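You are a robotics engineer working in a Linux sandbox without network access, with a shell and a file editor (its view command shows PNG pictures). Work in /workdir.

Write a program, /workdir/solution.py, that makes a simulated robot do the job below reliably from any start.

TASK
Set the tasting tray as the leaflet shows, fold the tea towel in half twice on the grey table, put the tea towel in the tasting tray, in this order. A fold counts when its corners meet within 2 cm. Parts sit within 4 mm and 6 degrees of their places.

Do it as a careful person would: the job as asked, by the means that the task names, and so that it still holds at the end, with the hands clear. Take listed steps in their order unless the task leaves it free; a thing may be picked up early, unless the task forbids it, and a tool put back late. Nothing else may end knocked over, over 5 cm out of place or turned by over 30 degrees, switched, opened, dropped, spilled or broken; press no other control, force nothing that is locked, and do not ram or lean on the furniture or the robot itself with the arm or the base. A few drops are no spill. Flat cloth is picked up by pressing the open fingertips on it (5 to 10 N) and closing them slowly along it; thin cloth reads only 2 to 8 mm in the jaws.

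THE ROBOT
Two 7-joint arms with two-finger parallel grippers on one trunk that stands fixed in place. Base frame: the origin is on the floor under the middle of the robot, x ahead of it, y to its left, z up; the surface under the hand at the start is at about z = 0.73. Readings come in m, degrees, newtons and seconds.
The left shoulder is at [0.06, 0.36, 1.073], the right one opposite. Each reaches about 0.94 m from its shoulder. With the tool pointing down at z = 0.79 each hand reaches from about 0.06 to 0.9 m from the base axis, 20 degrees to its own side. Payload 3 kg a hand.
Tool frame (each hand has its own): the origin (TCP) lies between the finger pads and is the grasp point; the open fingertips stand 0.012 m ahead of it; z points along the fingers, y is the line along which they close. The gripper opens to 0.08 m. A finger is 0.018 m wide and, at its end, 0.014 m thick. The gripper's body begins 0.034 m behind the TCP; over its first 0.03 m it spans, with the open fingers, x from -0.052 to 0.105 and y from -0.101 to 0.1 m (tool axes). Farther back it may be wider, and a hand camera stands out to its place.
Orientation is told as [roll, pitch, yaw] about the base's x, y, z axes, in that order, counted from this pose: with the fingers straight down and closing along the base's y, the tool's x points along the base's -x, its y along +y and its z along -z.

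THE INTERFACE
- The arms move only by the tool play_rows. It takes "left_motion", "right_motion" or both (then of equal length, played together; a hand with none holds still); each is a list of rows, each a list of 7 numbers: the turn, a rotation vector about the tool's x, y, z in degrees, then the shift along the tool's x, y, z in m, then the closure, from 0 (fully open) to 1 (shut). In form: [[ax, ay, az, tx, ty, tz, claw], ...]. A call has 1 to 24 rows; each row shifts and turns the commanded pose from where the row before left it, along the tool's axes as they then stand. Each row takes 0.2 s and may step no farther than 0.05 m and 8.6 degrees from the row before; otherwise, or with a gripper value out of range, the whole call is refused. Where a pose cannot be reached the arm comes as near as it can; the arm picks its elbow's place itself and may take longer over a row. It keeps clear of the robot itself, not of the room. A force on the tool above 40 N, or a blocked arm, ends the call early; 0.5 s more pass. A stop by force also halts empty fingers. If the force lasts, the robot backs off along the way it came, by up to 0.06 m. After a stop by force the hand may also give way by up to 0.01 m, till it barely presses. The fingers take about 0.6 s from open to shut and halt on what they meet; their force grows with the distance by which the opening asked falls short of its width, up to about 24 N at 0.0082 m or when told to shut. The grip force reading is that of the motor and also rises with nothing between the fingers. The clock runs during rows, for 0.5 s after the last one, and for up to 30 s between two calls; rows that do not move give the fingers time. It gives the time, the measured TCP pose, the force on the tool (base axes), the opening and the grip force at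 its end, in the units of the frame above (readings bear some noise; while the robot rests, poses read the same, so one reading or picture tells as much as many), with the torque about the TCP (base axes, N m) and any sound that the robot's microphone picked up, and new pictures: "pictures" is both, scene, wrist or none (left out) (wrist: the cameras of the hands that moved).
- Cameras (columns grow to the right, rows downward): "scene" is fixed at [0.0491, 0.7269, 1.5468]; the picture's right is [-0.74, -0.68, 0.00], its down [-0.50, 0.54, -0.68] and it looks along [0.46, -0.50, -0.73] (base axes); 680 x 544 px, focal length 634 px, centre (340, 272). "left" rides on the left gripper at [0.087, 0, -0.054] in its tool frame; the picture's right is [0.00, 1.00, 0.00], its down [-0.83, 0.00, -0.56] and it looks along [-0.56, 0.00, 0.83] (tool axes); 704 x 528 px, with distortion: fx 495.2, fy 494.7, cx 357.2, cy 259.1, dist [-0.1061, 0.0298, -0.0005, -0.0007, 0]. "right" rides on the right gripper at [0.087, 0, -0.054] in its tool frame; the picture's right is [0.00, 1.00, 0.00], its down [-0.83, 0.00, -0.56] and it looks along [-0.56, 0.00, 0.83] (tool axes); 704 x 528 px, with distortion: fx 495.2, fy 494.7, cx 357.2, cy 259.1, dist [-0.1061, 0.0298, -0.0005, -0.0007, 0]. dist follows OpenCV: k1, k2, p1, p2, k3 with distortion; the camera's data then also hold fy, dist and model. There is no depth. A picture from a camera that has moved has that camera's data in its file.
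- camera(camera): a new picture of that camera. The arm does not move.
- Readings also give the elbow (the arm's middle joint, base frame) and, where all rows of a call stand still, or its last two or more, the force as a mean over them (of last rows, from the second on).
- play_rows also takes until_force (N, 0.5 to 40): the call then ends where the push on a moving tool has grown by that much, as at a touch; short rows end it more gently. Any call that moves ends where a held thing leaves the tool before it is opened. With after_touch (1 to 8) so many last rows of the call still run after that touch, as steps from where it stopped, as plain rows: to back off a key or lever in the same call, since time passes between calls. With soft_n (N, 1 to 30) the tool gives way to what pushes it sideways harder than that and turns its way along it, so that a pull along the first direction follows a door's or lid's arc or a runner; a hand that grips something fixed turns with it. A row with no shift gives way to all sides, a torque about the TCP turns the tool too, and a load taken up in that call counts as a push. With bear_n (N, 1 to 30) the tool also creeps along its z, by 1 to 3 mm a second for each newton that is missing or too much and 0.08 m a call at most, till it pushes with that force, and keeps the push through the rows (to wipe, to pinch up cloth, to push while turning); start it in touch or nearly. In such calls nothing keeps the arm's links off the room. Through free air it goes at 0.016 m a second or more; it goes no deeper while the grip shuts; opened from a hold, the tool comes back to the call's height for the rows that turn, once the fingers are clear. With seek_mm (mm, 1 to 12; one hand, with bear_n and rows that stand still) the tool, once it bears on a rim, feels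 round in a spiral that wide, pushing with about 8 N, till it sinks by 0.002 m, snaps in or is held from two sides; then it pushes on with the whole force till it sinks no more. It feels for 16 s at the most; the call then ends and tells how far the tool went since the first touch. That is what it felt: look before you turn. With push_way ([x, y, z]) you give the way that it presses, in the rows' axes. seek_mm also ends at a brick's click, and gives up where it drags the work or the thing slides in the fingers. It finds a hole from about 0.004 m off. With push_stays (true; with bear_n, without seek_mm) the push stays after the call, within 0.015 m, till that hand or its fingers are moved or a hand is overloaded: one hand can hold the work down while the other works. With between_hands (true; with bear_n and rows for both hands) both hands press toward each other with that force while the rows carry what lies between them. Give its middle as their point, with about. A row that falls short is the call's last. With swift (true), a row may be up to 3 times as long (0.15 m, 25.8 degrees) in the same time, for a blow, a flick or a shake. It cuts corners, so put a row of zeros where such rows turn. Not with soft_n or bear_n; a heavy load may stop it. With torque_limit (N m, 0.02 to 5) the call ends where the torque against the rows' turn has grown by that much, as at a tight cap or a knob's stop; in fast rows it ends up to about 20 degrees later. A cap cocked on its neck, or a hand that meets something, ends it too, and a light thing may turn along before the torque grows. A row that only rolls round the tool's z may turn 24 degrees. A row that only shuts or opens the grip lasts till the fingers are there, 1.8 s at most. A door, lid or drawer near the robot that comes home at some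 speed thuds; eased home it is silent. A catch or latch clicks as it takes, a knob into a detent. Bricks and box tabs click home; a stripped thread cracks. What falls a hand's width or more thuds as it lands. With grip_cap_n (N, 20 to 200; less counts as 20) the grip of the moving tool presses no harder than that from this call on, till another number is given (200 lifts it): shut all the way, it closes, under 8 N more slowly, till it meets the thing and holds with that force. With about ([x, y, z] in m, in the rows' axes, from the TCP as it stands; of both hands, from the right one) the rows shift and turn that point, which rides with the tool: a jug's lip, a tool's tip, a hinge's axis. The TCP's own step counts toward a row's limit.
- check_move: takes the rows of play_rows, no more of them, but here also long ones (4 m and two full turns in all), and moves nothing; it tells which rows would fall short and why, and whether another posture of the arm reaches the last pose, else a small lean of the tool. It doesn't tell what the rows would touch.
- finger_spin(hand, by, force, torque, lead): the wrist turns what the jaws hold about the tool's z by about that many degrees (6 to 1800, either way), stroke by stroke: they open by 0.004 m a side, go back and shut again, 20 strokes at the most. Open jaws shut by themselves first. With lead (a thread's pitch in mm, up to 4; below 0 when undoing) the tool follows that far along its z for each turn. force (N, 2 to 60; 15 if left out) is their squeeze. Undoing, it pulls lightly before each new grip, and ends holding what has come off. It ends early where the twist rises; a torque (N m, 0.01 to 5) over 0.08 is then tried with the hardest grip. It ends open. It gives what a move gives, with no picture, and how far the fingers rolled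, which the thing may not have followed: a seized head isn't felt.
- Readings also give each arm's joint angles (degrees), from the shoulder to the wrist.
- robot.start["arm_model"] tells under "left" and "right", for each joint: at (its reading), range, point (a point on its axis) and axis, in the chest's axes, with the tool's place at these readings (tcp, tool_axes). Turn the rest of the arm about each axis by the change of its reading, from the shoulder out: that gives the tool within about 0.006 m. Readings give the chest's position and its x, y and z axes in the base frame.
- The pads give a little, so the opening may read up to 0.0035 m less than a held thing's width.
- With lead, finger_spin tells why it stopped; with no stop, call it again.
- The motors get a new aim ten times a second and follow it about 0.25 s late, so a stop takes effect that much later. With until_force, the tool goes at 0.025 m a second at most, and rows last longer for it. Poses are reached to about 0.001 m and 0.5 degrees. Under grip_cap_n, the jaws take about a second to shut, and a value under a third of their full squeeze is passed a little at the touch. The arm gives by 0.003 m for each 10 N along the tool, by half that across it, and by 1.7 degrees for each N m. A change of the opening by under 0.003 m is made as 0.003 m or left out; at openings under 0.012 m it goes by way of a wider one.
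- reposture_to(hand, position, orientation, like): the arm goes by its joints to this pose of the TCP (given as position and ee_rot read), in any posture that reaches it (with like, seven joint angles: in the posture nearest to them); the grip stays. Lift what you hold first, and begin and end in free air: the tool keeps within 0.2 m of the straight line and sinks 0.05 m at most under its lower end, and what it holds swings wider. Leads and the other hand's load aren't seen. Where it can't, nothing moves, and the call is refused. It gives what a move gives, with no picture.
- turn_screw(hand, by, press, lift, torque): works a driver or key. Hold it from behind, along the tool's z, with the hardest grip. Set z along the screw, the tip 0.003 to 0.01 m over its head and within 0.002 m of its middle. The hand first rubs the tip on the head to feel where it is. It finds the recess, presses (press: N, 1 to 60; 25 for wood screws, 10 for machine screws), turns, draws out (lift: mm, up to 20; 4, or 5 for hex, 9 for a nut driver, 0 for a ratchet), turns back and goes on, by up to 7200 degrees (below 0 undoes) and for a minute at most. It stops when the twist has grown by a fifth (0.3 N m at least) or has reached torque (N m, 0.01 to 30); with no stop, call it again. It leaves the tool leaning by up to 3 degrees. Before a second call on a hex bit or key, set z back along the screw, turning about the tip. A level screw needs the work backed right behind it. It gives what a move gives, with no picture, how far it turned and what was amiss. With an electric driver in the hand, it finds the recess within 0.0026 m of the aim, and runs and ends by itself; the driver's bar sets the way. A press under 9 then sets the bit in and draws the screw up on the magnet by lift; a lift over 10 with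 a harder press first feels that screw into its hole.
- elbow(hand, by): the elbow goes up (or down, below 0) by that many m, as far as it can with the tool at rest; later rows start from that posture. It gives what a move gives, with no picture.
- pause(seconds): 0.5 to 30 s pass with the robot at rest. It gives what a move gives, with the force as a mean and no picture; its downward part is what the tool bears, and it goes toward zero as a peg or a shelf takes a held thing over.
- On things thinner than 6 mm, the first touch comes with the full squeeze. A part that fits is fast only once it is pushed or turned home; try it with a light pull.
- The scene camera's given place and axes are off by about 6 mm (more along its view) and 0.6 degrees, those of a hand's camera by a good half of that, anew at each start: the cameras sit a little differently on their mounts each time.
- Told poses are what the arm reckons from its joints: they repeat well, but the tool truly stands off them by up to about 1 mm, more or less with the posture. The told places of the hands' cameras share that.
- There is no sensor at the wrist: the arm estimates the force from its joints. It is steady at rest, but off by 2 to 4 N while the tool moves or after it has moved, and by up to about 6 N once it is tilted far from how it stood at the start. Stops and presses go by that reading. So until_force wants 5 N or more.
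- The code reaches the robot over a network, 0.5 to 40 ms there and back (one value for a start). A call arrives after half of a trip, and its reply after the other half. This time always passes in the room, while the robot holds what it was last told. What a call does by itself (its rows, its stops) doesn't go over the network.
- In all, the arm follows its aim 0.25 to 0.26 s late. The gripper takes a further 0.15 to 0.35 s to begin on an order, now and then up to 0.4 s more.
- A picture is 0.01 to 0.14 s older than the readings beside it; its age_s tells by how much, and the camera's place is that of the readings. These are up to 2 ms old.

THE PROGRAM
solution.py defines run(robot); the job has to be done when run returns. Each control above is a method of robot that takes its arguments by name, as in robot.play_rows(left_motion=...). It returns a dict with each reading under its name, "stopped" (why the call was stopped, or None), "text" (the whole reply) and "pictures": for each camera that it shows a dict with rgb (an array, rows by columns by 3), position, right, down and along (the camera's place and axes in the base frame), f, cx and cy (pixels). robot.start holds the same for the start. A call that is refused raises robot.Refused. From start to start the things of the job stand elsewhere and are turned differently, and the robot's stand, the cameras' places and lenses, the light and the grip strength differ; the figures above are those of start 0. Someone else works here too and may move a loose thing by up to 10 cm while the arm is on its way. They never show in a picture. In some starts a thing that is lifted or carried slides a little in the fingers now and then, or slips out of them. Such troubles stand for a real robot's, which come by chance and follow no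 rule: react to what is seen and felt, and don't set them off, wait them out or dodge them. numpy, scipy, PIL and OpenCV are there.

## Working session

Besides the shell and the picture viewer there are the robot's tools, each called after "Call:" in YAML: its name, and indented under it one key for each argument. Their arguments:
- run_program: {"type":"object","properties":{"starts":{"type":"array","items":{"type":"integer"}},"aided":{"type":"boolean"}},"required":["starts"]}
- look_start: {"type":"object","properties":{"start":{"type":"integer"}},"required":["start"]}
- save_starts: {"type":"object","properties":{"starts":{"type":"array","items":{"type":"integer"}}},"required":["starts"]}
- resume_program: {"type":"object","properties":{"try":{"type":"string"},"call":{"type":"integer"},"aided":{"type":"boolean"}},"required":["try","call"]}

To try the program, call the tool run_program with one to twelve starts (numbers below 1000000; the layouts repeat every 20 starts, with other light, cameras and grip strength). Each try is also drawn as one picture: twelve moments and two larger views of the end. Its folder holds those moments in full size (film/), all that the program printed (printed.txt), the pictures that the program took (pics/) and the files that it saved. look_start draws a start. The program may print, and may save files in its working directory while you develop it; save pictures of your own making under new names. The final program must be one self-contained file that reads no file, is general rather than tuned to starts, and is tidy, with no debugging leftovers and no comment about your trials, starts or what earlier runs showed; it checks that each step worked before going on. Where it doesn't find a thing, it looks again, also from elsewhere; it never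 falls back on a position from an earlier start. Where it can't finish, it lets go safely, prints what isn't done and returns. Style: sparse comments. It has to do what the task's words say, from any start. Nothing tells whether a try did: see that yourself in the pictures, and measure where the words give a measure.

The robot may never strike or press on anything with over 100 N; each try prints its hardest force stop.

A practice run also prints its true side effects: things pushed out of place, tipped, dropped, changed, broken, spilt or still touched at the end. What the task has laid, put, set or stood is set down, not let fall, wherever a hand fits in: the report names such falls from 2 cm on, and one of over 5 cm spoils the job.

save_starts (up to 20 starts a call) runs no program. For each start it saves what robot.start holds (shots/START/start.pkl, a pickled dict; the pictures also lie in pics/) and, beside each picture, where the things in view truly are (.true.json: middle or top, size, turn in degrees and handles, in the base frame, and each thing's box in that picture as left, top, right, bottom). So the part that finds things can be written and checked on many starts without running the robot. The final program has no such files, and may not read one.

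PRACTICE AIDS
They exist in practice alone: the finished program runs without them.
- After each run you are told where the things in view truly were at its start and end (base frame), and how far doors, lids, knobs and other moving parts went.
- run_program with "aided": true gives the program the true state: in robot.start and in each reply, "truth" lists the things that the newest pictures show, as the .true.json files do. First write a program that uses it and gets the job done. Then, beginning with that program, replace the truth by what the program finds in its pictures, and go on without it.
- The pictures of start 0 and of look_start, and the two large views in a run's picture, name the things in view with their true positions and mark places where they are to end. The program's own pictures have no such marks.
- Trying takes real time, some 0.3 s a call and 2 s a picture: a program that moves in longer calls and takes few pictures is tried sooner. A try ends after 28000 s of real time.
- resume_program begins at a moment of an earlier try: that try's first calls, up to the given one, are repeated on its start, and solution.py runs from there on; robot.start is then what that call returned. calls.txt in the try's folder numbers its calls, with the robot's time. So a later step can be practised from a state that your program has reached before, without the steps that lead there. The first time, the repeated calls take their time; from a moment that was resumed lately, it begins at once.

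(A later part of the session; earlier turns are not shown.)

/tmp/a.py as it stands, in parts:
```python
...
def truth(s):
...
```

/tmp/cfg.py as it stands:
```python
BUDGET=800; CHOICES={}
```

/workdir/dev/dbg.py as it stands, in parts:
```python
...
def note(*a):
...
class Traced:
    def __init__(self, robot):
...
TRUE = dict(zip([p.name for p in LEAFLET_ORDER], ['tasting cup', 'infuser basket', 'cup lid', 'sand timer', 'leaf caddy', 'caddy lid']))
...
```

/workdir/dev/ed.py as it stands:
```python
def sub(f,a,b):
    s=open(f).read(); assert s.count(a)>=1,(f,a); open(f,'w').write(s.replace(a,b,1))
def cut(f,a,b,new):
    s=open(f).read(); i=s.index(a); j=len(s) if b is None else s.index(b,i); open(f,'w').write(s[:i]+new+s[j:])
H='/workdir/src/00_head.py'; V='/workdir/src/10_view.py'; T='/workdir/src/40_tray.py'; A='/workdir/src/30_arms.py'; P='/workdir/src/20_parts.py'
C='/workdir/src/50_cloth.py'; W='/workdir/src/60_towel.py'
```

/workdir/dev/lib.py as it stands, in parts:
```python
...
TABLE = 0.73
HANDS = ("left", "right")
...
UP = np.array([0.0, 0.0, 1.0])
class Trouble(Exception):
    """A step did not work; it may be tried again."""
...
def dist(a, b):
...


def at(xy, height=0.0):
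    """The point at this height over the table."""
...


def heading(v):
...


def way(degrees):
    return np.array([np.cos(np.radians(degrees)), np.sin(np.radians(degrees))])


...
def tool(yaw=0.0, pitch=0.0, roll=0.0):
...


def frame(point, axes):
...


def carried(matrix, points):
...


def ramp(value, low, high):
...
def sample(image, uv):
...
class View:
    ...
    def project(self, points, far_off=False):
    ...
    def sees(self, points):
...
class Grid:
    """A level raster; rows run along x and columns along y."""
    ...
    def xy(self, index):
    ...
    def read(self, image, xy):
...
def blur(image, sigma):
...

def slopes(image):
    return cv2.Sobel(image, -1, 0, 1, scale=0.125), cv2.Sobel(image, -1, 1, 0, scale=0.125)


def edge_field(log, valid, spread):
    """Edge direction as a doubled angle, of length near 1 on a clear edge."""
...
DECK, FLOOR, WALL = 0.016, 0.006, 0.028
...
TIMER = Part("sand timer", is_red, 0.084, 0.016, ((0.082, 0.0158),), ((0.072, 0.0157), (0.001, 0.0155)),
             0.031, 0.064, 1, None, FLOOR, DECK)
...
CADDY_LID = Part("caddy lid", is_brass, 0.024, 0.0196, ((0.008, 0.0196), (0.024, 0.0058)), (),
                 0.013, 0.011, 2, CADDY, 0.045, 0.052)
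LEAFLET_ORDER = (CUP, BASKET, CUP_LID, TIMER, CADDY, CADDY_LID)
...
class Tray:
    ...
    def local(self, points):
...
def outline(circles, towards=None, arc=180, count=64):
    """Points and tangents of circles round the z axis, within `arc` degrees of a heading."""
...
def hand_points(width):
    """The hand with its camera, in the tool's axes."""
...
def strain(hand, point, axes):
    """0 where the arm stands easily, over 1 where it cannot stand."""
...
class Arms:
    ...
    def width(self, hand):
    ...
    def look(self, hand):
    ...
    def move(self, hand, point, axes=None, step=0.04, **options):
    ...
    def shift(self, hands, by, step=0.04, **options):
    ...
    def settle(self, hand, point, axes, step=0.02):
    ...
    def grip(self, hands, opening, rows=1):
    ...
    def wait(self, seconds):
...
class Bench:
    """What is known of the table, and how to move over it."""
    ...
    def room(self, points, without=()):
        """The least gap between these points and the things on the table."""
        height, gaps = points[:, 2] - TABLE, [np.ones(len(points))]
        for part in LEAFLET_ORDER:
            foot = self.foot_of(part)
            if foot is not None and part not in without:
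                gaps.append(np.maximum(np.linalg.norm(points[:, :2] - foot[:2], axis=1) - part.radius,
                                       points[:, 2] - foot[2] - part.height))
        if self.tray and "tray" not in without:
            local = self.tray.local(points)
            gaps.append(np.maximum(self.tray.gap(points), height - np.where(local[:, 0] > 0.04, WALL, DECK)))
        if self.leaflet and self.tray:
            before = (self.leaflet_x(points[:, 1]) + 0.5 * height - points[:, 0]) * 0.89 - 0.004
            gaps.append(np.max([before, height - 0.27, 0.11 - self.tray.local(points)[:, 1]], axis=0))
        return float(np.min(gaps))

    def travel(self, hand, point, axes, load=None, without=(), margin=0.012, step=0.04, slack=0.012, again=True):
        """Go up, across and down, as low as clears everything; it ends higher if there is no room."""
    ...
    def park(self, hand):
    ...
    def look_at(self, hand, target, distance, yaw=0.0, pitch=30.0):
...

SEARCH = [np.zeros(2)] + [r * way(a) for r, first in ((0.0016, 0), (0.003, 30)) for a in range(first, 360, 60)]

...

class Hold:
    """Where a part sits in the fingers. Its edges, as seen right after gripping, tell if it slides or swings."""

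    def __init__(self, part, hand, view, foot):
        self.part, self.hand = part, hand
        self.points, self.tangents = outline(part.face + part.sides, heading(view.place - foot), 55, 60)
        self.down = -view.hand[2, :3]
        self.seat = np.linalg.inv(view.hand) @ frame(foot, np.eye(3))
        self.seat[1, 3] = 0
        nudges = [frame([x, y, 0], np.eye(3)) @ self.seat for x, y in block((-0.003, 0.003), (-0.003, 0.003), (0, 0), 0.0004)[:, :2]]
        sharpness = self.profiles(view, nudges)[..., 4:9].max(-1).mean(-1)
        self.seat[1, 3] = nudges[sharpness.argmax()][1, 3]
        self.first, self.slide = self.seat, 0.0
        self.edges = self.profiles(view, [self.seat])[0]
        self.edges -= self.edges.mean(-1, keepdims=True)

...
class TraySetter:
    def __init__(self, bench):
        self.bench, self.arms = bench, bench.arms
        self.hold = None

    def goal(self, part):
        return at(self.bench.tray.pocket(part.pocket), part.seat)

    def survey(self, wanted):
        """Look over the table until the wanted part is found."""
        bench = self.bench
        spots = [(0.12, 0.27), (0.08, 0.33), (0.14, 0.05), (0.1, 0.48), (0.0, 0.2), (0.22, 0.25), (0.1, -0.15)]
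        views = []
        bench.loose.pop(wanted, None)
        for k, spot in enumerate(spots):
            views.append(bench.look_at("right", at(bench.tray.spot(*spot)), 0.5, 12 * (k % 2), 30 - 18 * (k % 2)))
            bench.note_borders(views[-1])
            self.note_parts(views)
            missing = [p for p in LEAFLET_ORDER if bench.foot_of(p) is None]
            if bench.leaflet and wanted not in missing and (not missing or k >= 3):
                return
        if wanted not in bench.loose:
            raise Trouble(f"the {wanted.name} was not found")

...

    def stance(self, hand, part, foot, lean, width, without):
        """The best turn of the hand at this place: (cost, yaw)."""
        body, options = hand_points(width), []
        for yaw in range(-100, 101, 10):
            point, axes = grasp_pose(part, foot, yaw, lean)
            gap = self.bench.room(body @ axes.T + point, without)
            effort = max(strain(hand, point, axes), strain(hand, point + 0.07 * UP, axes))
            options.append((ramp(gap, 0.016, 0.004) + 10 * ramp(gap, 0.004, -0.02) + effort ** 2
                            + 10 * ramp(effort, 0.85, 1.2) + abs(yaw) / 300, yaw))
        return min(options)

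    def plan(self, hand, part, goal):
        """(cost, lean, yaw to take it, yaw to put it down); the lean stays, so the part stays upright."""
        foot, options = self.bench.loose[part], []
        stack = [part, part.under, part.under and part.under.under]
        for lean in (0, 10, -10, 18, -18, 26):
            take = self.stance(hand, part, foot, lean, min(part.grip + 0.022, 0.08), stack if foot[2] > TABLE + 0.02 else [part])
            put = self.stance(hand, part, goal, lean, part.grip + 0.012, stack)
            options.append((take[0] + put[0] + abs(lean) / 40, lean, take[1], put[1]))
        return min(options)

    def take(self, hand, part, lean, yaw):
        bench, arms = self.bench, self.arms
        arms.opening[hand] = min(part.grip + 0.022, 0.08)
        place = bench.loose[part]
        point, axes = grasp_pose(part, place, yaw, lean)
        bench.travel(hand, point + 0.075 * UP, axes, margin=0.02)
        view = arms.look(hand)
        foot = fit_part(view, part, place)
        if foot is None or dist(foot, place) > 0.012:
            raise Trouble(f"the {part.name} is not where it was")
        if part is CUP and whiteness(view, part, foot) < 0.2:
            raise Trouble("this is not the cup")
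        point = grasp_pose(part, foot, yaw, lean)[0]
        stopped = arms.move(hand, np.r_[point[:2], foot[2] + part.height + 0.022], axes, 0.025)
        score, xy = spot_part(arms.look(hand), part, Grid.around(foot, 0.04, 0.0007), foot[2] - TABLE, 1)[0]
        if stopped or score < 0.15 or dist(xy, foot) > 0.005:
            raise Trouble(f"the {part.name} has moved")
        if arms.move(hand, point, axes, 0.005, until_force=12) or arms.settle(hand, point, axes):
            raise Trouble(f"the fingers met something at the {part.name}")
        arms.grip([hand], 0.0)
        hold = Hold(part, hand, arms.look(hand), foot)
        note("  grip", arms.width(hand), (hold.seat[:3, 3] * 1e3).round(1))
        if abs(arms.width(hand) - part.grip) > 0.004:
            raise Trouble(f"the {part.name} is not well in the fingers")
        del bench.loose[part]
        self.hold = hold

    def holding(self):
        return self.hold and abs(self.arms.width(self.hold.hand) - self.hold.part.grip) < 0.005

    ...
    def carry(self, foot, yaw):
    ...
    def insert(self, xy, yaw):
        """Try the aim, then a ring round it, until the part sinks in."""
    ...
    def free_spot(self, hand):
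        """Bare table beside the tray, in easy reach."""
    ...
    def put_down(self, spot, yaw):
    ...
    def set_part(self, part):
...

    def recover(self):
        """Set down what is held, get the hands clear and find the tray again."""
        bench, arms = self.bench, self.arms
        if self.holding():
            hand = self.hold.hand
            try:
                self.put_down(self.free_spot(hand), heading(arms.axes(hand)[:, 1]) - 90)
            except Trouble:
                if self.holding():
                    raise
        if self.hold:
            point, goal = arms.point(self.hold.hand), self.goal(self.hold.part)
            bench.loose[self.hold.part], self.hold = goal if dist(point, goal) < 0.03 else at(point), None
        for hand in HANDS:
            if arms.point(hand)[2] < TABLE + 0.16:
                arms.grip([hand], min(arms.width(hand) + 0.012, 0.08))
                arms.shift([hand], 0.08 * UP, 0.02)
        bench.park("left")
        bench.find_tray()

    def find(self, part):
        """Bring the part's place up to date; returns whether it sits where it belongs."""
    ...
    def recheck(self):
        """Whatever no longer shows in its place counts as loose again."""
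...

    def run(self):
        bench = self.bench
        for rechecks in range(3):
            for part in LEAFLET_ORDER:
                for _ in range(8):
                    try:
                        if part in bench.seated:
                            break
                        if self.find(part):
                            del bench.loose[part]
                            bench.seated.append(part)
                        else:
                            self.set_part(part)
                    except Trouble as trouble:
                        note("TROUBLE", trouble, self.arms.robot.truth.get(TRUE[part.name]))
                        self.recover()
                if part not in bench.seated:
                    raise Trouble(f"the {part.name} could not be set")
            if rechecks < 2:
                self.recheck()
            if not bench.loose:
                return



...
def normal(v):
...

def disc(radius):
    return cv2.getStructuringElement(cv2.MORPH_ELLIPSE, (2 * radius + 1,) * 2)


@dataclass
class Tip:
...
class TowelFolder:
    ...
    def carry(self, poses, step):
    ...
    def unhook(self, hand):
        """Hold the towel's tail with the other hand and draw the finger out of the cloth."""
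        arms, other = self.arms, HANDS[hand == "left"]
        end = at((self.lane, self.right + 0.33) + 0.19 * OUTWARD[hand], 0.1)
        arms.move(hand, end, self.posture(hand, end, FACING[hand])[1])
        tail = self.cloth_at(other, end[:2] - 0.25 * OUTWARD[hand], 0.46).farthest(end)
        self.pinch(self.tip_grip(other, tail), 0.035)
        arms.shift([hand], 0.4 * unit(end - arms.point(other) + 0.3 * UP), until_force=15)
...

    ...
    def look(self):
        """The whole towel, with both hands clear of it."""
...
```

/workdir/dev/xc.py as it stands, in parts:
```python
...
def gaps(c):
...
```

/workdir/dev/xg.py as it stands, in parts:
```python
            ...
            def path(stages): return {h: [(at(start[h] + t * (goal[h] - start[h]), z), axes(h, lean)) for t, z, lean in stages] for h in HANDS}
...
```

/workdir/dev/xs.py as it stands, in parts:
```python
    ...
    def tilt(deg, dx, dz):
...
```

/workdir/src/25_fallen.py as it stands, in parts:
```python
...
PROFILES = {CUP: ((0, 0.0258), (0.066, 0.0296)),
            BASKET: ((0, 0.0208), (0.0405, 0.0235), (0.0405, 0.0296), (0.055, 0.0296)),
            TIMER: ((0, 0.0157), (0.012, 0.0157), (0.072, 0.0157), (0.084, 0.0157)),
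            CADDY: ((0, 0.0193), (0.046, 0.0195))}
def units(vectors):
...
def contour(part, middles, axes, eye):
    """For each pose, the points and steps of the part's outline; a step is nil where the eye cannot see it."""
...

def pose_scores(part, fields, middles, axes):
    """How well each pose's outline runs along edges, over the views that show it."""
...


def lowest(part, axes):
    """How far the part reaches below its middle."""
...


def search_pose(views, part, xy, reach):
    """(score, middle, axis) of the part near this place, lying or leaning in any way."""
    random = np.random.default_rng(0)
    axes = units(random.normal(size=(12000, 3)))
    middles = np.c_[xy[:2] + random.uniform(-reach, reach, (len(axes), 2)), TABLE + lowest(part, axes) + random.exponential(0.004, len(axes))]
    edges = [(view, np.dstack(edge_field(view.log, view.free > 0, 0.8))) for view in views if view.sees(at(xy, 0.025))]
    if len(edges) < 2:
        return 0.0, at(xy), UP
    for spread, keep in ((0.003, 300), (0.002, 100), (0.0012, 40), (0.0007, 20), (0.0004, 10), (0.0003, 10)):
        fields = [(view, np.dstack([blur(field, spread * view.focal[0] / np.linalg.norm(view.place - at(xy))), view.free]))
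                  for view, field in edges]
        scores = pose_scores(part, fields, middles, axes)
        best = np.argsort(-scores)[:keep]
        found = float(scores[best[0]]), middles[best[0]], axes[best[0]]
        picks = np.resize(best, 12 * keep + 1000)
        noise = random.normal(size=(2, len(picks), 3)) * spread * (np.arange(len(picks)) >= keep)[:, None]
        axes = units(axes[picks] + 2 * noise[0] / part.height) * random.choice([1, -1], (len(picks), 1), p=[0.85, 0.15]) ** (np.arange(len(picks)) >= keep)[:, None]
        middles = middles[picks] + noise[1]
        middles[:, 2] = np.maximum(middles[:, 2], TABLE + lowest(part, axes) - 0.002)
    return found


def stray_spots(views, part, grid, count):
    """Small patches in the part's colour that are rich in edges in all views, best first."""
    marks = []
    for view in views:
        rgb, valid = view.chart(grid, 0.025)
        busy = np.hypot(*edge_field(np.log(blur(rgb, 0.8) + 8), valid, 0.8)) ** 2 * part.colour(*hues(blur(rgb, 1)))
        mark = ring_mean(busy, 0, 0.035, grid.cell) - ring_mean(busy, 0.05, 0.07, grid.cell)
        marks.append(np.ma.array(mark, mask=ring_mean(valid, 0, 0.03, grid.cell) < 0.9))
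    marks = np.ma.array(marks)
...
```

View /workdir/view/a.png

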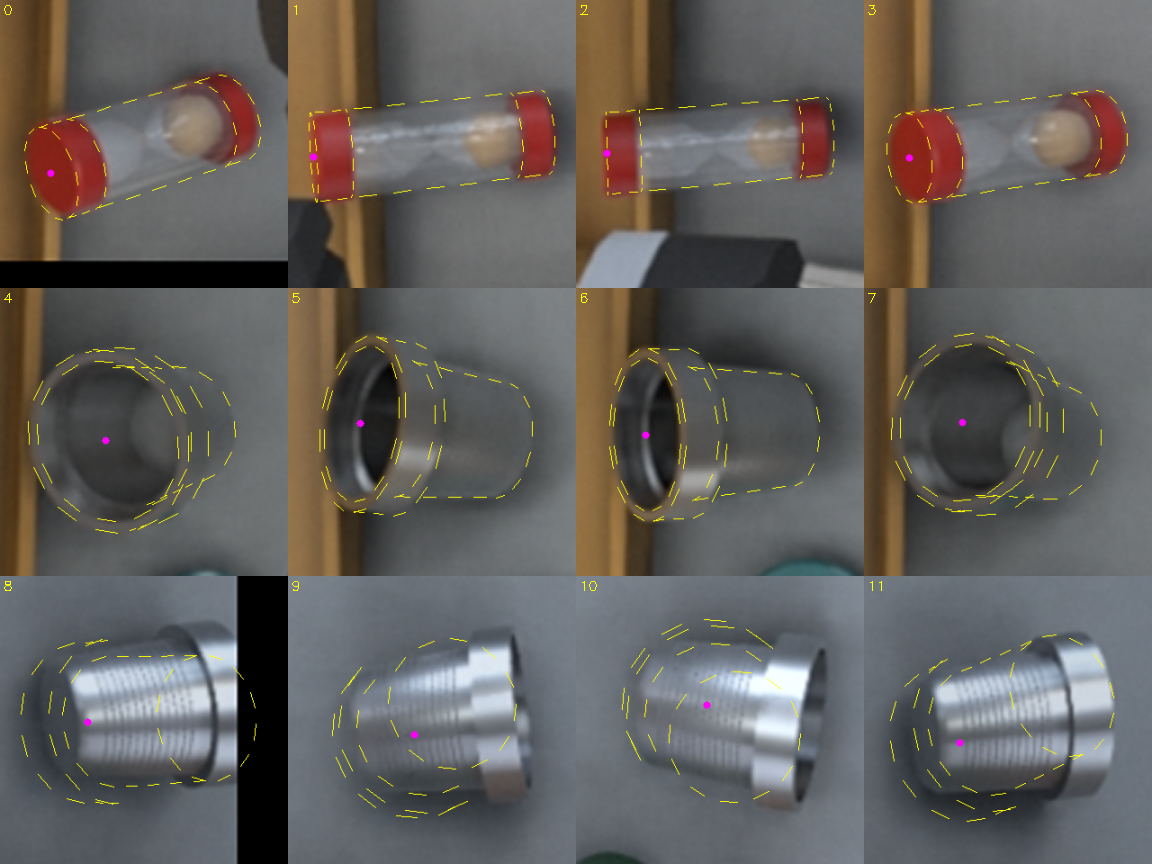

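```bash
cd /workdir; python3 - <<'P'
import sys; sys.path.insert(0,'dev')
from ed import *
F='/workdir/src/25_fallen.py'
cut(F,'def pose_scores','def lowest','''def edge_planes(view, blurring):
    """Twelve pictures, one above the other, of the edges that run at 0, 15, 30 ... degrees."""
    a, b = edge_field(view.log, view.free > 0, 0.6)
    planes = [np.maximum(a * np.cos(turn) - b * np.sin(turn), 0) ** 2 for turn in np.radians(np.arange(0, 360, 30))]
    return np.vstack([blur(cv2.dilate(plane, disc(round(blurring))), 0.3 + blurring / 2) for plane in np.float32(planes)])


def pose_scores(part, views, planes, middles, axes):
    """How well each pose's outline runs along edges, over the views that show it."""
    total, length = 0.0, 0.0
    for view, edges in zip(views, planes):
        points, steps = contour(part, middles, axes, view.place)
        uv = view.project(points)
        u, v = np.moveaxis(view.project(points + 0.1 * steps) - uv, -1, 0)
        weight = np.hypot(u, v) * sample(view.free, uv) * np.linalg.norm(view.place - middles, axis=1)[:, None] / view.focal[0]
        uv[..., 1] += np.round(np.degrees(np.arctan2(v, u)) / 15) % 12 * len(view.free)
        total, length = total + (sample(edges, uv) * weight).sum(1), length + weight.sum(1)
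    return total / (length + 0.015)


''')
sub(F,'''    edges = [(view, np.dstack(edge_field(view.log, view.free > 0, 0.8))) for view in views if view.sees(at(xy, 0.025))]
    if len(edges) < 2:
''','''    views = [view for view in views if view.sees(at(xy, 0.025))][:4]
    if len(views) < 2:
''')
cut(F,'        fields = [(view','        best =','''        planes = [edge_planes(view, 0.8 * spread * view.focal[0] / np.linalg.norm(view.place - at(xy))) for view in views]
        scores = pose_scores(part, views, planes, middles, axes)
''')
P
./mk dev/dbg.py dev/r3.py /tmp/cfg.py; python3 dev/fall.py
```

```text
147_start38 7 22.4
    [ 632. -221.] 0.26 [  4. -33.  10.] 35 65
    [ 660. -209.] 0.3 [ 33. -31.  -1.] 116 65
    [ 636. -189.] 0.48 [-0.  2.  0.] 67 65
    [ 658. -239.] 0.26 [ 33. -37.  -2.] 115 65
    [ 614. -129.] 0.35 [-7. 24. 12.] 19 65
    [ 644. -127.] 0.35 [-7. 25. 12.] 160 65
    [ 598. -155.] 0.36 [-9. 20. 13.] 29 65
    [ 648. -161.] 0.54 [ 1.  1. -3.] 66 65
147_start41 5 22.7
    [ 402. -353.] 0.78 [-132.  -74.   11.] 4 46
    [ 544. -281.] 0.52 [-0.  0. -1.] 46 46
    [ 406. -323.] 0.78 [-131.  -72.   11.] 5 46
    [ 732. -221.] 0.42 [195.  55.  13.] 118 46
    [ 514. -277.] 0.52 [ 0.  0. -0.] 46 46
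    [ 500. -115.] 0.29 [-31. 169.  -2.] 175 46
    [414. -25.] 0.35 [-123.  248.   -1.] 166 46
    [ 722. -189.] 0.39 [194. 105.  12.] 98 46
144_start28 8 20.4
    [486. -14.] 0.43 [ 4.  3. -1.] 78 78
    [ 460. -236.] 0.76 [ -27. -235.   17.] 3 78
    [490.  16.] 0.39 [15.  5.  9.] 77 78
    [ 468. -266.] 0.76 [ -27. -235.   17.] 4 78
    [780. 188.] 0.5 [302. 201.  12.] 130 78
    [522. 286.] 0.31 [ 55. 295.  17.] 113 78
    [772. 158.] 0.46 [288. 194.  26.] 130 78
    [784.  54.] 0.39 [284.  53.  26.] 124 78
064_start17 8 20.8
    [ 743. -218.] 0.66 [1. 0. 0.] 88 90
    [593.  70.] 0.47 [-171.  287.    7.] 94 90
    [747. 132.] 0.4 [-17. 337.   5.] 64 90
    [563.  66.] 0.47 [-178.  292.   13.] 73 90
    [ 773. -216.] 0.65 [ 1. -0.  0.] 88 90
    [ 755. -190.] 0.65 [ 1. -0. -0.] 89 90
    [709. 126.] 0.38 [-26. 333.   6.] 120 90
    [609.  96.] 0.44 [-136.  311.    3.] 99 90
125_start11 7 18.8
    [ 304. -402.] 0.59 [0. 1. 0.] 60 59
    [376. 162.] 0.44 [ 43. 545.  -3.] 88 59
    [512. 232.] 0.35 [190. 648.  -8.] 101 59
    [ 332. -390.] 0.56 [ 0.  1. -1.] 60 59
    [422. 174.] 0.36 [ 84. 567.  -5.] 99 59
    [540. 220.] 0.31 [217. 605. -10.] 108 59
    [ 330. -420.] 0.59 [1. 1. 0.] 60 59
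    [398. 140.] 0.4 [ 81. 564.   9.] 81 59
```

```bash
cd /workdir; python3 - <<'P'
import sys; sys.path.insert(0,'dev')
from ed import *
F='/workdir/src/25_fallen.py'
cut(F,'def search_pose','def stray_spots','''def search_pose(views, part, xy, reach):
    """(score, middle, axis) of the part near this place: random poses, of which the best are varied ever more finely."""
    views = [view for view in views if view.sees(at(xy, 0.025))][:4]
    if len(views) < 2:
        return 0.0, at(xy), UP
    random = np.random.default_rng(0)
    axes = units(random.normal(size=(12000, 3)))
    middles = np.c_[xy[:2] + random.uniform(-reach, reach, (len(axes), 2)),
                    TABLE + lowest(part, axes) + random.exponential(0.004, len(axes))]
    for spread, keep in ((0.003, 300), (0.002, 100), (0.0012, 40), (0.0007, 20), (0.0004, 10), (0.0004, 1)):
        planes = [edge_planes(view, 0.8 * spread * view.focal[0] / np.linalg.norm(view.place - at(xy))) for view in views]
        scores = pose_scores(part, views, planes, middles, axes)
        best = np.argsort(-scores)[:keep]
        picks = np.resize(best, 6 * keep + 500)
        noise = random.normal(size=(2, len(picks), 3)) * spread
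        noise[:, :keep] = 0
        axes, middles = units(axes[picks] + 2 * noise[0] / part.height), middles[picks] + noise[1]
        axes, middles = np.r_[axes, -axes], np.r_[middles, middles]
        middles[:, 2] = np.maximum(middles[:, 2], TABLE + lowest(part, axes) - 0.002)
    return float(scores.max()), middles[0], axes[0]


def sand_down(views, middle, axis):
    """The timer's ends are alike, but the sand lies in the lower bulb."""
    ends = middle + np.outer([-0.019, 0.019], axis)
    lower, upper = np.median([sample(blur(view.rgb, 3), view.project(ends)) @ [1, 0, -1] for view in views], axis=0)
    return axis if lower > upper else -axis


''')
sub(A,'''            gaps.append(np.maximum(self.tray.gap(points), height - np.where(local[:, 0] > 0.04, WALL, DECK)))
''','''            hollow = np.minimum(([0.13, 0.097] - np.abs(local - [0.184, 0])).min(1), height - FLOOR)
            gaps.append(np.max([self.tray.gap(points), height - np.where(local[:, 0] > 0.04, WALL, DECK), hollow], axis=0))
''')
sub(T,'''    def __init__(self, part, hand, view, foot):
        self.part, self.hand = part, hand
        self.points, self.tangents = outline(part.face + part.sides, heading(view.place - foot), 55, 60)
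        self.down = -view.hand[2, :3]
        self.seat = np.linalg.inv(view.hand) @ frame(foot, np.eye(3))
''','''    def __init__(self, part, hand, view, stand):
        self.part, self.hand = part, hand
        self.points, self.tangents = outline(part.face + part.sides, heading(carried(np.linalg.inv(stand), view.place)), 55, 60)
        self.seat = np.linalg.inv(view.hand) @ stand
        self.down = -self.seat[:3, 2]
''')
sub(T,'''        self.hold = None

    def goal''','''        self.hold = None
        self.views = []

    def goal''')
sub(T,'''        views = []
        bench.loose.pop(wanted, None)''','''        views = self.views = []
        bench.loose.pop(wanted, None)''')
cut(T,'    def stance(','    def plan(','''    def awkwardness(self, hand, point, axes, width, without):
        points = hand_points(width) @ axes.T + point
        gap = min(self.bench.room(points, without), points[:, 2].min() - TABLE + 0.002)
        effort = max(strain(hand, point, axes), strain(hand, point + 0.07 * UP, axes))
        return ramp(gap, 0.016, 0.004) + 10 * ramp(gap, 0.004, -0.02) + effort ** 2 + 10 * ramp(effort, 0.85, 1.2)

    def stance(self, hand, part, foot, lean, width, without, grasp=grasp_pose):
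        """The best turn of the hand at this place: (cost, yaw)."""
        return min((self.awkwardness(hand, *grasp(part, foot, yaw, lean), width, without) + abs(yaw) / 300, yaw)
                   for yaw in range(-100, 101, 10))

''')
sub(T,'''class Hold:''','''def slant_grasp(part, foot, yaw, lean):
    """The same for any lean, where nothing round the part limits how low the fingers reach."""
    axes = tool(yaw, lean)
    return foot + UP * (part.tips + part.height) / 2 - 0.004 * axes[:, 2], axes


class Hold:''')
cut(T,'        if arms.move(hand, point, axes, 0.005, until_force=12)','    def holding','''        self.grasp(hand, part, frame(foot, np.eye(3)), point, axes)

    def grasp(self, hand, part, stand, point, axes):
        """Go in to this pose and grip the part; stand is the frame at its foot."""
        arms = self.arms
        if arms.move(hand, point, axes, 0.005, until_force=12) or arms.settle(hand, point, axes):
            raise Trouble(f"the fingers met something at the {part.name}")
        arms.grip([hand], 0.0)
        hold = Hold(part, hand, arms.look(hand), stand)
        note("  grip", arms.width(hand), (hold.seat[:3, 3] * 1e3).round(1))
        if abs(arms.width(hand) - part.grip) > 0.004:
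            raise Trouble(f"the {part.name} is not well in the fingers")
        self.bench.loose.pop(part, None)
        self.hold = hold

''')
sub(T,'''    def recover(self):''','''    def find_tipped(self, part):
        """The frame at the part's foot if it lies or leans somewhere, else None."""
        bench = self.bench
        self.views = [bench.look_at("right", at(bench.tray.spot(*spot)), 0.5, 12 * (k % 2), 30 - 18 * (k % 2))
                      for k, spot in enumerate(SURVEY)]
        grid = Grid(bench.tray.row - [0.12, 0.25], bench.tray.row + [0.36, 0.6], 0.002)
        spots = [xy for xy in stray_spots(self.views, part, grid, 16) if bench.room(at(xy, 0.02)[None], [part, "tray"]) > 0.008]
        guesses = [search_pose(self.views, part, xy, 0.018) for xy in spots[:6]]
        note("  guesses", [(round(s, 2), (m * 1e3).round(), round(tilt(a))) for s, m, a in guesses])
        tried = []
        for score, middle, axis in sorted(guesses, key=lambda guess: -guess[0]):
            if score < 0.33 or len(tried) > 1 or any(dist(middle, other) < 0.02 for other in tried):
                continue
            tried.append(middle)
            views = [bench.look_at("right", middle, 0.23, *turn) for turn in ((-80, 0), (0, 0), (0, 50), (80, 0))]
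            score, middle, axis = search_pose(views, part, middle, 0.008)
            axis = sand_down(views, middle, axis) if part is TIMER else axis
            note("  tipped", round(score, 2), (middle * 1e3).round(), round(tilt(axis)), round(heading(axis)), self.arms.robot.truth.get(TRUE[part.name]))
            if score > 0.35 and bench.room(middle[None], [part, "tray"]) > 0.008:
                turn = Rotation.from_euler("yz", [tilt(axis), heading(axis)], degrees=True).as_matrix()
                return frame(middle - axis * part.height / 2, turn) if 15 < tilt(axis) < 135 else None
        return None

    def stand_up(self, part, stand):
        """Take a tipped part across its upper end, turn it upright and set it on the table."""
        bench, arms, options = self.bench, self.arms, []
        bench.loose.pop(part, None)
        opening = min(part.grip + 0.022, 0.08)
        for hand in HANDS:
            spot = self.free_spot(hand)
            for lean in range(-70, 71, 7):
                cost, put_yaw = self.stance(hand, part, spot, lean, opening, [], slant_grasp)
                for yaw in (0, 180):
                    pose = stand @ frame(*slant_grasp(part, np.zeros(3), yaw, lean))
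                    extra = self.awkwardness(hand, pose[:3, 3], pose[:3, :3], opening, []) + (hand == "left")
                    options.append((cost + extra + (abs(lean) + tilt(-pose[:3, 2])) / 200, hand, pose, spot, put_yaw))
        cost, hand, pose, spot, put_yaw = min(options, key=lambda option: option[0])
        point, axes = pose[:3, 3], pose[:3, :3]
        note("  stand up", round(cost, 2), hand, round(tilt(-axes[:, 2])), round(axes[2, 0], 2), round(heading(axes[:, 1]) - 90), put_yaw, spot)
        if cost > 9:
            raise Trouble(f"the {part.name} lies out of reach")
        bench.park(other_hand(hand))
        arms.opening[hand] = opening
        bench.travel(hand, point - 0.05 * axes[:, 2] + 0.05 * UP, axes, margin=0.02)
        arms.move(hand, point - 0.045 * axes[:, 2], axes, 0.02)
        self.grasp(hand, part, stand, point, axes)
        arms.shift([hand], 0.025 * UP, 0.008)
        self.put_down(spot, put_yaw)
        bench.park("left")

    def recover(self):''')
sub(T,'''        spots = [(0.12, 0.27), (0.08, 0.33), (0.14, 0.05), (0.1, 0.48), (0.0, 0.2), (0.22, 0.25), (0.1, -0.15)]
''','')
sub(T,'''        for k, spot in enumerate(spots):
            views.append(bench.look_at("right", at(bench.tray.spot(*spot)), 0.5, 12 * (k % 2), 30 - 18 * (k % 2)))
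''','''        for k in range(len(SURVEY)):
            views.append(self.overlook(k))
''')
sub(T,'''        views = self.views = []
''','''        views = []
''')
sub(T,'''        self.views = []
''','')
sub(T,'''    def survey(self, wanted):''','''    def overlook(self, k):
        return self.bench.look_at("right", at(self.bench.tray.spot(*SURVEY[k])), 0.5, 12 * (k % 2), 30 - 18 * (k % 2))

    def survey(self, wanted):''')
sub(T,'''        self.views = [bench.look_at("right", at(bench.tray.spot(*spot)), 0.5, 12 * (k % 2), 30 - 18 * (k % 2))
                      for k, spot in enumerate(SURVEY)]
''','''        views = [self.overlook(k) for k in range(len(SURVEY))]
''')
sub(T,'stray_spots(self.views,','stray_spots(views,')
sub(T,'search_pose(self.views,','search_pose(views,')
sub(T,'''SEARCH = [''','''SURVEY = ((0.12, 0.27), (0.08, 0.33), (0.14, 0.05), (0.1, 0.48), (0.0, 0.2), (0.22, 0.25), (0.1, -0.15))
SEARCH = [''')
cut(T,'    def run(self):',None,'''    def seat(self, part):
        bench, upset = self.bench, False
        for _ in range(10):
            try:
                if upset and part in PROFILES and (stand := self.find_tipped(part)) is not None:
                    self.stand_up(part, stand)
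                upset = False
                if self.find(part):
                    del bench.loose[part]
                    bench.seated.append(part)
                    return
                self.set_part(part)
            except Trouble as trouble:
                note("TROUBLE", trouble, self.arms.robot.truth.get(TRUE[part.name]))
                upset = True
                self.recover()
        raise Trouble(f"the {part.name} could not be set")

    def run(self):
        bench = self.bench
        for rechecks in range(3):
            for part in LEAFLET_ORDER:
                if part not in bench.seated:
                    self.seat(part)
            if rechecks < 2:
                self.recheck()
            if not bench.loose:
                return

''')
sub(H,'''def way(degrees):''','''def tilt(v):
    return float(np.degrees(np.arctan2(np.hypot(v[0], v[1]), v[2])))


def other_hand(hand):
    return "right" if hand == "left" else "left"


def way(degrees):''')
sub(W,'HANDS[hand == "left"]','other_hand(hand)')
sub(C,'''def disc(radius):
    return cv2.getStructuringElement(cv2.MORPH_ELLIPSE, (2 * radius + 1,) * 2)


''','')
sub(V,'''def slopes(image):''','''def disc(radius):
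    return cv2.getStructuringElement(cv2.MORPH_ELLIPSE, (2 * radius + 1,) * 2)


def slopes(image):''')
P
cat > dev/xf.py <<'P'
def run(robot):
    robot = Traced(robot)
    if not all(h in (robot.start.get("pictures") or {}) for h in HANDS):
        robot.start = dict(robot.start, pictures={h: robot.camera(camera=h)["pictures"][h] for h in HANDS})
    b = Bench(robot); _pickle.dump(b.arms.lens, open("lens.pkl", "wb"))
    b.tray = Tray(np.array(ROW), 0.0); b.seated = list(LEAFLET_ORDER[:SEATED])
    for h in HANDS: b.arms.mount[h][:] = np.array(MOUNT[h]) * 1e-3; note("mount", h, np.array(MOUNT[h]))
    s = TraySetter(b); A = b.arms
    s.recover()
    with suppress(Trouble): s.survey(CADDY_LID)
    def topple(part, turn, head, spot):
        s.survey(part)
        cost, lean, yaw, _ = s.plan("right", part, at(spot))
        s.take("right", part, 0, yaw); A.shift(["right"], .03 * UP)
        s.carry(at(spot, .035), head)
        A.move("right", at(spot, part.height + .008), tool(head, turn)); A.grip(["right"], .08); A.wait(1); A.shift(["right"], .1 * UP); s.hold = None
    def right(part):
        stand = s.find_tipped(part)
        if stand is None: return note("NOT FOUND", robot.truth.get(TRUE[part.name]))
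        try: s.stand_up(part, stand)
        except Trouble as t: note("TROUBLE", t); s.recover()
        b.look_at("right", at(b.tray.spot(.12, .2)), .5); note("RESULT", robot.truth.get(TRUE[part.name]))
    try: exec(DO, globals(), locals())
    except Trouble as t: note("TROUBLE", t)
P
cat > xf <<'P'
#!/bin/bash
# xf RUN SEATED DO
cd /workdir; python3 - "$@" <<'Q'
import sys,re
run,seated,do=sys.argv[1:4]; log=open(f'/workdir/runs/{run}/log.txt').read()
M={m[1]:[float(x) for x in m[2].split()] for m in re.finditer(r'mount (\w+) \[([^]]*)\]',log)}; M.setdefault('left',[0]*6)
row=[float(x) for x in re.search(r'row=array\(\[([^]]*)\]',log)[1].split(',')]
open('/tmp/cfg.py','w').write(f'ROW={row}; MOUNT={M}; SEATED={seated}; DO={do!r}\n')
Q
./mk dev/dbg.py dev/xf.py /tmp/cfg.py
P
chmod +x xf; ./xf 147_start41 1 'right(BASKET)
topple(CADDY,55,30,(.6,-.12)); right(CADDY)
topple(TIMER,-35,-40,(.5,-.12)); right(TIMER)'; cat /tmp/cfg.py
```

```text
ROW=[0.40742405, -0.41199749]; MOUNT={'right': [-2.2, -2.6, 5.9, -3.2, -0.2, -1.9], 'left': [-3.3, -4.3, -2.5, 0.0, 5.3, 3.0]}; SEATED=1; DO='right(BASKET)\ntopple(CADDY,55,30,(.6,-.12)); right(CADDY)\ntopple(TIMER,-35,-40,(.5,-.12)); right(TIMER)'
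```

Call:
resume_program:
  try: "147_start41"
  call: 62
  aided: true

```text
start 41: the program ran to its end; ended at 341 s after 151 calls; force stops 1, the hardest at 56 N; side effects: none; picture: runs/148_start41/film.png
truly, at the start (base frame, m): tasting cup middle [0.392, -0.214, 0.763], turned -91.0 degrees; infuser basket middle [0.524, -0.198, 0.757], turned 56.0 degrees; cup lid middle [0.631, -0.24, 0.743], turned -111.0 degrees; sand timer middle [0.67, -0.133, 0.772], turned 125.0 degrees; leaf caddy middle [0.41, -0.024, 0.753], turned 70.0 degrees; caddy lid middle [0.506, -0.108, 0.742], turned -112.0 degrees; tea towel middle [0.532, 0.078, 0.75], its own corners [[0.41, 0.096, 0.734], [0.502, 0.036, 0.731], [0.659, 0.137, 0.732], [0.636, 0.188, 0.731]], 25% lying open; grey table top [0.63, -0.085, 0.73], turned -90.0 degrees; tasting tray top [0.593, -0.415, 0.736], turned -90.0 degrees; tasting tray middle [0.545, -0.415, 0.744], turned -90.0 degrees; tasting tray leaflet middle [0.824, -0.085, 0.863], turned -90.0 degrees
truly, at the end (base frame, m): tasting cup middle [0.408, -0.349, 0.769], turned -91.0 degrees; infuser basket middle [0.405, -0.218, 0.757], turned -20.0 degrees; cup lid middle [0.631, -0.24, 0.743], turned -111.0 degrees; sand timer middle [0.406, -0.095, 0.772], turned 11.0 degrees; leaf caddy middle [0.567, -0.153, 0.753], turned 103.0 degrees; caddy lid middle [0.507, -0.101, 0.742], turned -113.0 degrees; tea towel middle [0.532, 0.078, 0.75], its own corners [[0.41, 0.096, 0.734], [0.502, 0.036, 0.731], [0.659, 0.137, 0.732], [0.636, 0.188, 0.731]], 25% lying open; grey table top [0.63, -0.085, 0.73], turned -90.0 degrees; tasting tray top [0.593, -0.415, 0.736], turned -90.0 degrees; tasting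 tray leaflet middle [0.824, -0.085, 0.863], turned -90.0 degrees; tasting tray middle [0.545, -0.415, 0.744], turned -90.0 degrees
```

```bash
cd /workdir; grep -v "parts\|tray 0" runs/148_start41/log.txt | sed -E "s/'size'[^]]*\], //; s/'foot_top.*//; s/'name': //; s/array//g" | cut -c1-330
```

```text
  50    0 #2 mount left [-3.3 -4.3 -2.5  0.   5.3  3. ]
  50    0 #2 mount right [-2.2 -2.6  5.9 -3.2 -0.2 -1.9]
  98  126 #27   guesses [(0.29, ([ 263., -177.,  761.]), 54), (0.53, ([ 538., -274.,  762.]), 46), (0.28, ([490.,  93., 766.]), 101), (0.41, ([ 739., -219.,  769.]), 121), (0.53, ([ 538., -274.,  762.]), 47), (0.39, ([433.,  61., 761.]), 95)]
 117  156 #35   tipped 0.6 [ 537. -273.  763.] 47 -103 {'infuser basket', 'centre': [0.538, -0.274, 0.763], 'yaw': 40.0, 'tilt': 46, 
 118  156 #35   stand up 0.66 right 2 0.04 77 10 [ 0.40642405 -0.21499749  0.73      ]
 124  170 #42   grip 0.0576 [-35.6   0.2  36.2]
 129  176 #46    hold 0.88 0.88 0.2
 133  183 #53 RESULT {'infuser basket', 'centre': [0.407, -0.216, 0.757], 'yaw': -18.0, 'tilt': 0, 
 142  195 #64   grip 0.0386 [ 0.6 -0.2 38.3]
 178  221 #84   guesses [(0.75, ([ 559., -150.,  752.]), 1), (0.75, ([ 559., -150.,  753.]), 0), (0.34, ([523., 138., 758.]), 139), (0.5, ([431.,  49., 759.]), 104), (0.34, ([604., 109., 767.]), 71), (0.74, ([ 559., -151.,  754.]), 1)]
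 197  245 #92   tipped 0.79 [ 558. -150.  753.] 1 20 {'leaf caddy', 'centre': [0.559, -0.151, 0.753], 'yaw': 103.0, 'tilt': 0, 
 197  245 #92 NOT FOUND {'leaf caddy', 'centre': [0.559, -0.151, 0.753], 'yaw': 103.0, 'tilt': 0, 
 212  260 #102   grip 0.0312 [ 0.4 -0.2 75.9]
 252  284 #122   guesses [(0.24, ([ 411., -171.,  770.]), 41), (0.19, ([ 398., -140.,  773.]), 160), (0.57, ([ 424., -178.,  745.]), 91), (0.37, ([ 431., -188.,  748.]), 88), (0.36, ([ 416., -168.,  747.]), 89), (0.19, ([ 448., -214.,  773.]), 161)]
 270  310 #130   tipped 0.61 [ 423. -178.  745.] 89 127 {'sand timer', 'centre': [0.424, -0.178, 0.746], 'yaw': -143.0, 'tilt': 90, 
 271  310 #130   stand up 1.37 right 47 0.74 -233 -10 [ 0.40642405 -0.09499749  0.73      ]
 282  324 #139   grip 0.0312 [50.1 -0.2 58.9]
 292  333 #144    hold 0.98 0.98 -0.1
 300  341 #151 RESULT {'sand timer', 'centre': [0.406, -0.095, 0.772], 'yaw': 11.0, 'tilt': 0, 
```

```bash
cd /workdir; grep -n "force on the tool" runs/148_start41/trace.txt | grep -v until_force | cut -c1-260; sed -n 232,238p runs/125_start11/trace.txt | cut -c1-170; sed -n 163,165p runs/064_start17/trace.txt | cut -c1-120
cat > xf <<'P'
#!/bin/bash
# xf RUN TIME SEATED DO [RUN TIME SEATED DO ...]
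cd /workdir; python3 - "$@" <<'Q'
import sys,re
a=sys.argv[1:]; C=[]
while a:
    (run,t,seated,do),a=a[:4],a[4:]; log=open(f'/workdir/runs/{run}/log.txt').read()
    M={m[1]:[float(x) for x in m[2].split()] for m in re.finditer(r'mount (\w+) \[([^]]*)\]',log)}; M.setdefault('left',[0]*6)
    row=[float(x) for x in re.search(r'row=array\(\[([^]]*)\]',log)[1].split(',')]
    C.append((float(t),row,M,int(seated),do))
open('/tmp/cfg.py','w').write(f'CASES={C}\n')
Q
./mk dev/dbg.py dev/xf.py /tmp/cfg.py
P
python3 - <<'P'
import sys; sys.path.insert(0,'dev')
from ed import *
sub('/workdir/dev/xf.py','''    robot = Traced(robot)
''','''    _, ROW, MOUNT, SEATED, DO = min(CASES, key=lambda c: abs(c[0] - robot.start["time"]))
    robot = Traced(robot)
''')
P
./xf 144_start28 100 1 'right(BASKET)' 064_start17 193 4 'right(CADDY)' 125_start11 245 4 'right(CADDY)'
```

```text
67:#67 200.7 play_rows R[7 [-7.  -0.2 17.1] c1.00] p[ 0.6091 -0.1169  0.8008] r[-5.2 47.2 25.3] f[ 1.4 -2.8  1.1] w0.0386 g23 {} stopped in row 7 (right hand): the force on the tool passed its limit at 56 N (the readings are from after the stop); the commanded
#232 240.8 play_rows R[3 [-3.1 -0.4  5.8] c1.00] p[ 0.3098 -0.3848  0.7818] r[  0.1  26.  -39.9] f[ 1.1 -2.1  4.9] w0.0388 g26 {} 
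#233 242.0 play_rows R[4 [-3.   0.   6.1] c1.00] p[ 0.3098 -0.3851  0.7817] r[  0.   25.9 -40. ] f[ 2.2 -1.4  3.5] w0.0388 g26 {'until_force': 9} stopped in row 3 (right 
#234 242.0 camera {'camera': 'right'} 
#235 243.2 play_rows R[1 [0. 0. 0.] c0.36] p[ 0.3098 -0.3851  0.7817] r[  0.   25.9 -40. ] f[ 2.3 -0.5  1.7] w0.0508 g0 {} 
#236 244.3 play_rows R[3 [ 21.8  -0.  -45. ] c0.36] p[ 0.3095 -0.3846  0.8308] r[  0.   25.9 -40. ] f[ 1.7 -1.1 -0.1] w0.0508 g0 {} 
#237 246.5 play_rows R[8 [  4.8   7.4 -56.9] c0.00] p[ 0.3326 -0.3865  0.885 ] r[ 0.4 25.1  0.3] f[-0.1 -0.1  1.8] w0.0797 g0 {} 
#238 246.5 camera {'camera': 'right'} 
#163 191.8 play_rows R[20 [ 237.4 -178.4 -135.5] c1.00] p[ 0.7642 -0.3137  0.8163] r[  0.  -17.9  13.7] f[-0.2  0.5 -1.3
#164 192.8 play_rows R[1 [0. 0. 0.] c0.85] p[ 0.7647 -0.314   0.816 ] r[  0.  -17.9  13.6] f[-0.1 -0.2 -0.9] w0.0119 g0 
#165 194.1 play_rows R[4 [-24.6   0.  -76.1] c0.85] p[ 0.7637 -0.3134  0.8955] r[  0.  -17.9  13.6] f[ 0.5 -1.   0. ] w0
```

Call:
resume_program:
  try: "144_start28"
  call: 70
  aided: true

```text
start 28: the program ran to its end; ended at 172 s after 42 calls; force stops 0; side effects: none; picture: runs/149_start28/film.png
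truly, at the start (base frame, m): tasting cup middle [0.475, -0.013, 0.763], turned -158.0 degrees; infuser basket middle [0.378, -0.099, 0.757], turned -120.0 degrees; cup lid middle [0.641, -0.126, 0.743], turned -157.0 degrees; sand timer middle [0.583, 0.016, 0.772], turned -177.0 degrees; leaf caddy middle [0.575, -0.042, 0.753], turned 117.0 degrees; caddy lid middle [0.665, 0.022, 0.742], turned -8.0 degrees; tea towel middle [0.55, 0.226, 0.751], its own corners [[0.424, 0.183, 0.732], [0.522, 0.165, 0.731], [0.648, 0.326, 0.731], [0.603, 0.317, 0.731]], 20% lying open; grey table top [0.68, 0.015, 0.73], turned -90.0 degrees; tasting tray top [0.643, -0.315, 0.736], turned -90.0 degrees; tasting tray middle [0.595, -0.315, 0.744], turned -90.0 degrees; tasting tray leaflet middle [0.874, 0.015, 0.863], turned -90.0 degrees
truly, at the end (base frame, m): tasting cup middle [0.459, -0.249, 0.769], turned -158.0 degrees; infuser basket middle [0.485, -0.013, 0.756], turned -163.0 degrees; cup lid middle [0.641, -0.126, 0.743], turned -157.0 degrees; sand timer middle [0.583, 0.016, 0.772], turned -177.0 degrees; leaf caddy middle [0.575, -0.042, 0.753], turned 117.0 degrees; caddy lid middle [0.665, 0.022, 0.742], turned -8.0 degrees; tea towel middle [0.55, 0.226, 0.751], its own corners [[0.424, 0.183, 0.732], [0.522, 0.165, 0.731], [0.648, 0.326, 0.731], [0.603, 0.317, 0.731]], 20% lying open; grey table top [0.68, 0.015, 0.73], turned -90.0 degrees; tasting tray top [0.643, -0.315, 0.736], turned -90.0 degrees; tasting tray middle [0.595, -0.315, 0.744], turned -90.0 degrees
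```

Call:
resume_program:
  try: "064_start17"
  call: 164
  aided: true

```text
start 17: the program ran to its end; ended at 268 s after 44 calls; force stops 0; side effects: none; picture: runs/150_start17/film.png
truly, at the start (base frame, m): tasting cup middle [0.728, -0.27, 0.763], turned 113.0 degrees; infuser basket middle [0.469, -0.266, 0.757], turned -10.0 degrees; cup lid middle [0.725, -0.087, 0.743], turned -25.0 degrees; sand timer middle [0.573, -0.185, 0.772], turned -70.0 degrees; leaf caddy middle [0.747, -0.176, 0.753], turned 86.0 degrees; caddy lid middle [0.641, -0.157, 0.742], turned 106.0 degrees; tea towel middle [0.658, 0.12, 0.751], its own corners [[0.522, 0.078, 0.731], [0.619, 0.044, 0.731], [0.758, 0.236, 0.731], [0.691, 0.115, 0.773]], 19% lying open; grey table top [0.73, -0.135, 0.73], turned -90.0 degrees; tasting tray top [0.693, -0.465, 0.736], turned -90.0 degrees; tasting tray middle [0.645, -0.465, 0.744], turned -90.0 degrees
truly, at the end (base frame, m): tasting cup middle [0.508, -0.399, 0.769], turned 113.0 degrees; infuser basket middle [0.508, -0.399, 0.787], turned -6.0 degrees; cup lid middle [0.508, -0.399, 0.821], turned 5.0 degrees; sand timer middle [0.509, -0.472, 0.778], turned -150.0 degrees; leaf caddy middle [0.749, -0.216, 0.75], turned 10.0 degrees; caddy lid middle [0.641, -0.157, 0.742], turned 106.0 degrees; tea towel middle [0.658, 0.12, 0.751], its own corners [[0.522, 0.078, 0.731], [0.619, 0.044, 0.731], [0.758, 0.236, 0.731], [0.691, 0.115, 0.773]], 19% lying open; grey table top [0.73, -0.135, 0.73], turned -90.0 degrees; tasting tray top [0.693, -0.465, 0.736], turned -90.0 degrees
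```

```bash
cd /workdir; cat > tl <<'P'
#!/bin/bash
cd /workdir; for d in "$@"; do for e in runs/${d}_start*; do echo == $e; grep -E "guesses|tipped|stand up|RESULT|NOT F|TROUBLE" <(sed '/TRAYDONE/,$d' $e/log.txt) | sed -E "s/'size'[^]]*\], //; s/'foot_top.*//; s/'name': //; s/array//g; s/\., +/ /g; s/\.\]\)/]/g; s/\(\[ */[/g; s/\(stopped in.*one\)//" | cut -c6-250; done; done
P
chmod +x tl; ./tl 149 150
```

```text
== runs/149_start28
 138 #29   guesses [(0.44, [488 -11 754], 78), (0.33, [315 -87 763], 52), (0.45, [788 187 768], 129), (0.31, [322 -72 768], 56), (0.3, [538 266 789], 122), (0.42, [785 164 768], 129)]
 161 #37   tipped 0.36 [783. 187. 768.] 125 179 {'infuser basket', 'centre': [0.485, -0.013, 0.756], 'yaw': -163.0, 'tilt': 78, 
 161 #37   stand up 12.68 left 90 1.0 -181 -10 [ 0.46216936 -0.1130051   0.73      ]
 161 #37 TROUBLE the basket lies out of reach
 172 #42 RESULT {'infuser basket', 'centre': [0.485, -0.013, 0.756], 'yaw': -163.0, 'tilt': 78, 
== runs/150_start17
 230 #29   guesses [(0.64, [750 -216 751], 89), (0.41, [731 121 755], 64), (0.47, [578 70 755], 95), (0.48, [571 76 763], 72), (0.64, [750 -216 750], 88), (0.41, [731 121 756], 116)]
 255 #37   tipped 0.76 [ 750. -215.  749.] 88 101 {'leaf caddy', 'centre': [0.749, -0.216, 0.75], 'yaw': 10.0, 'tilt': 90, 
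 255 #37   stand up 10.36 right 25 -0.42 -79 20 [ 0.509 -0.266  0.73 ]
 255 #37 TROUBLE the caddy lies out of reach
 268 #44 RESULT {'leaf caddy', 'centre': [0.749, -0.216, 0.75], 'yaw': 10.0, 'tilt': 90, 
```

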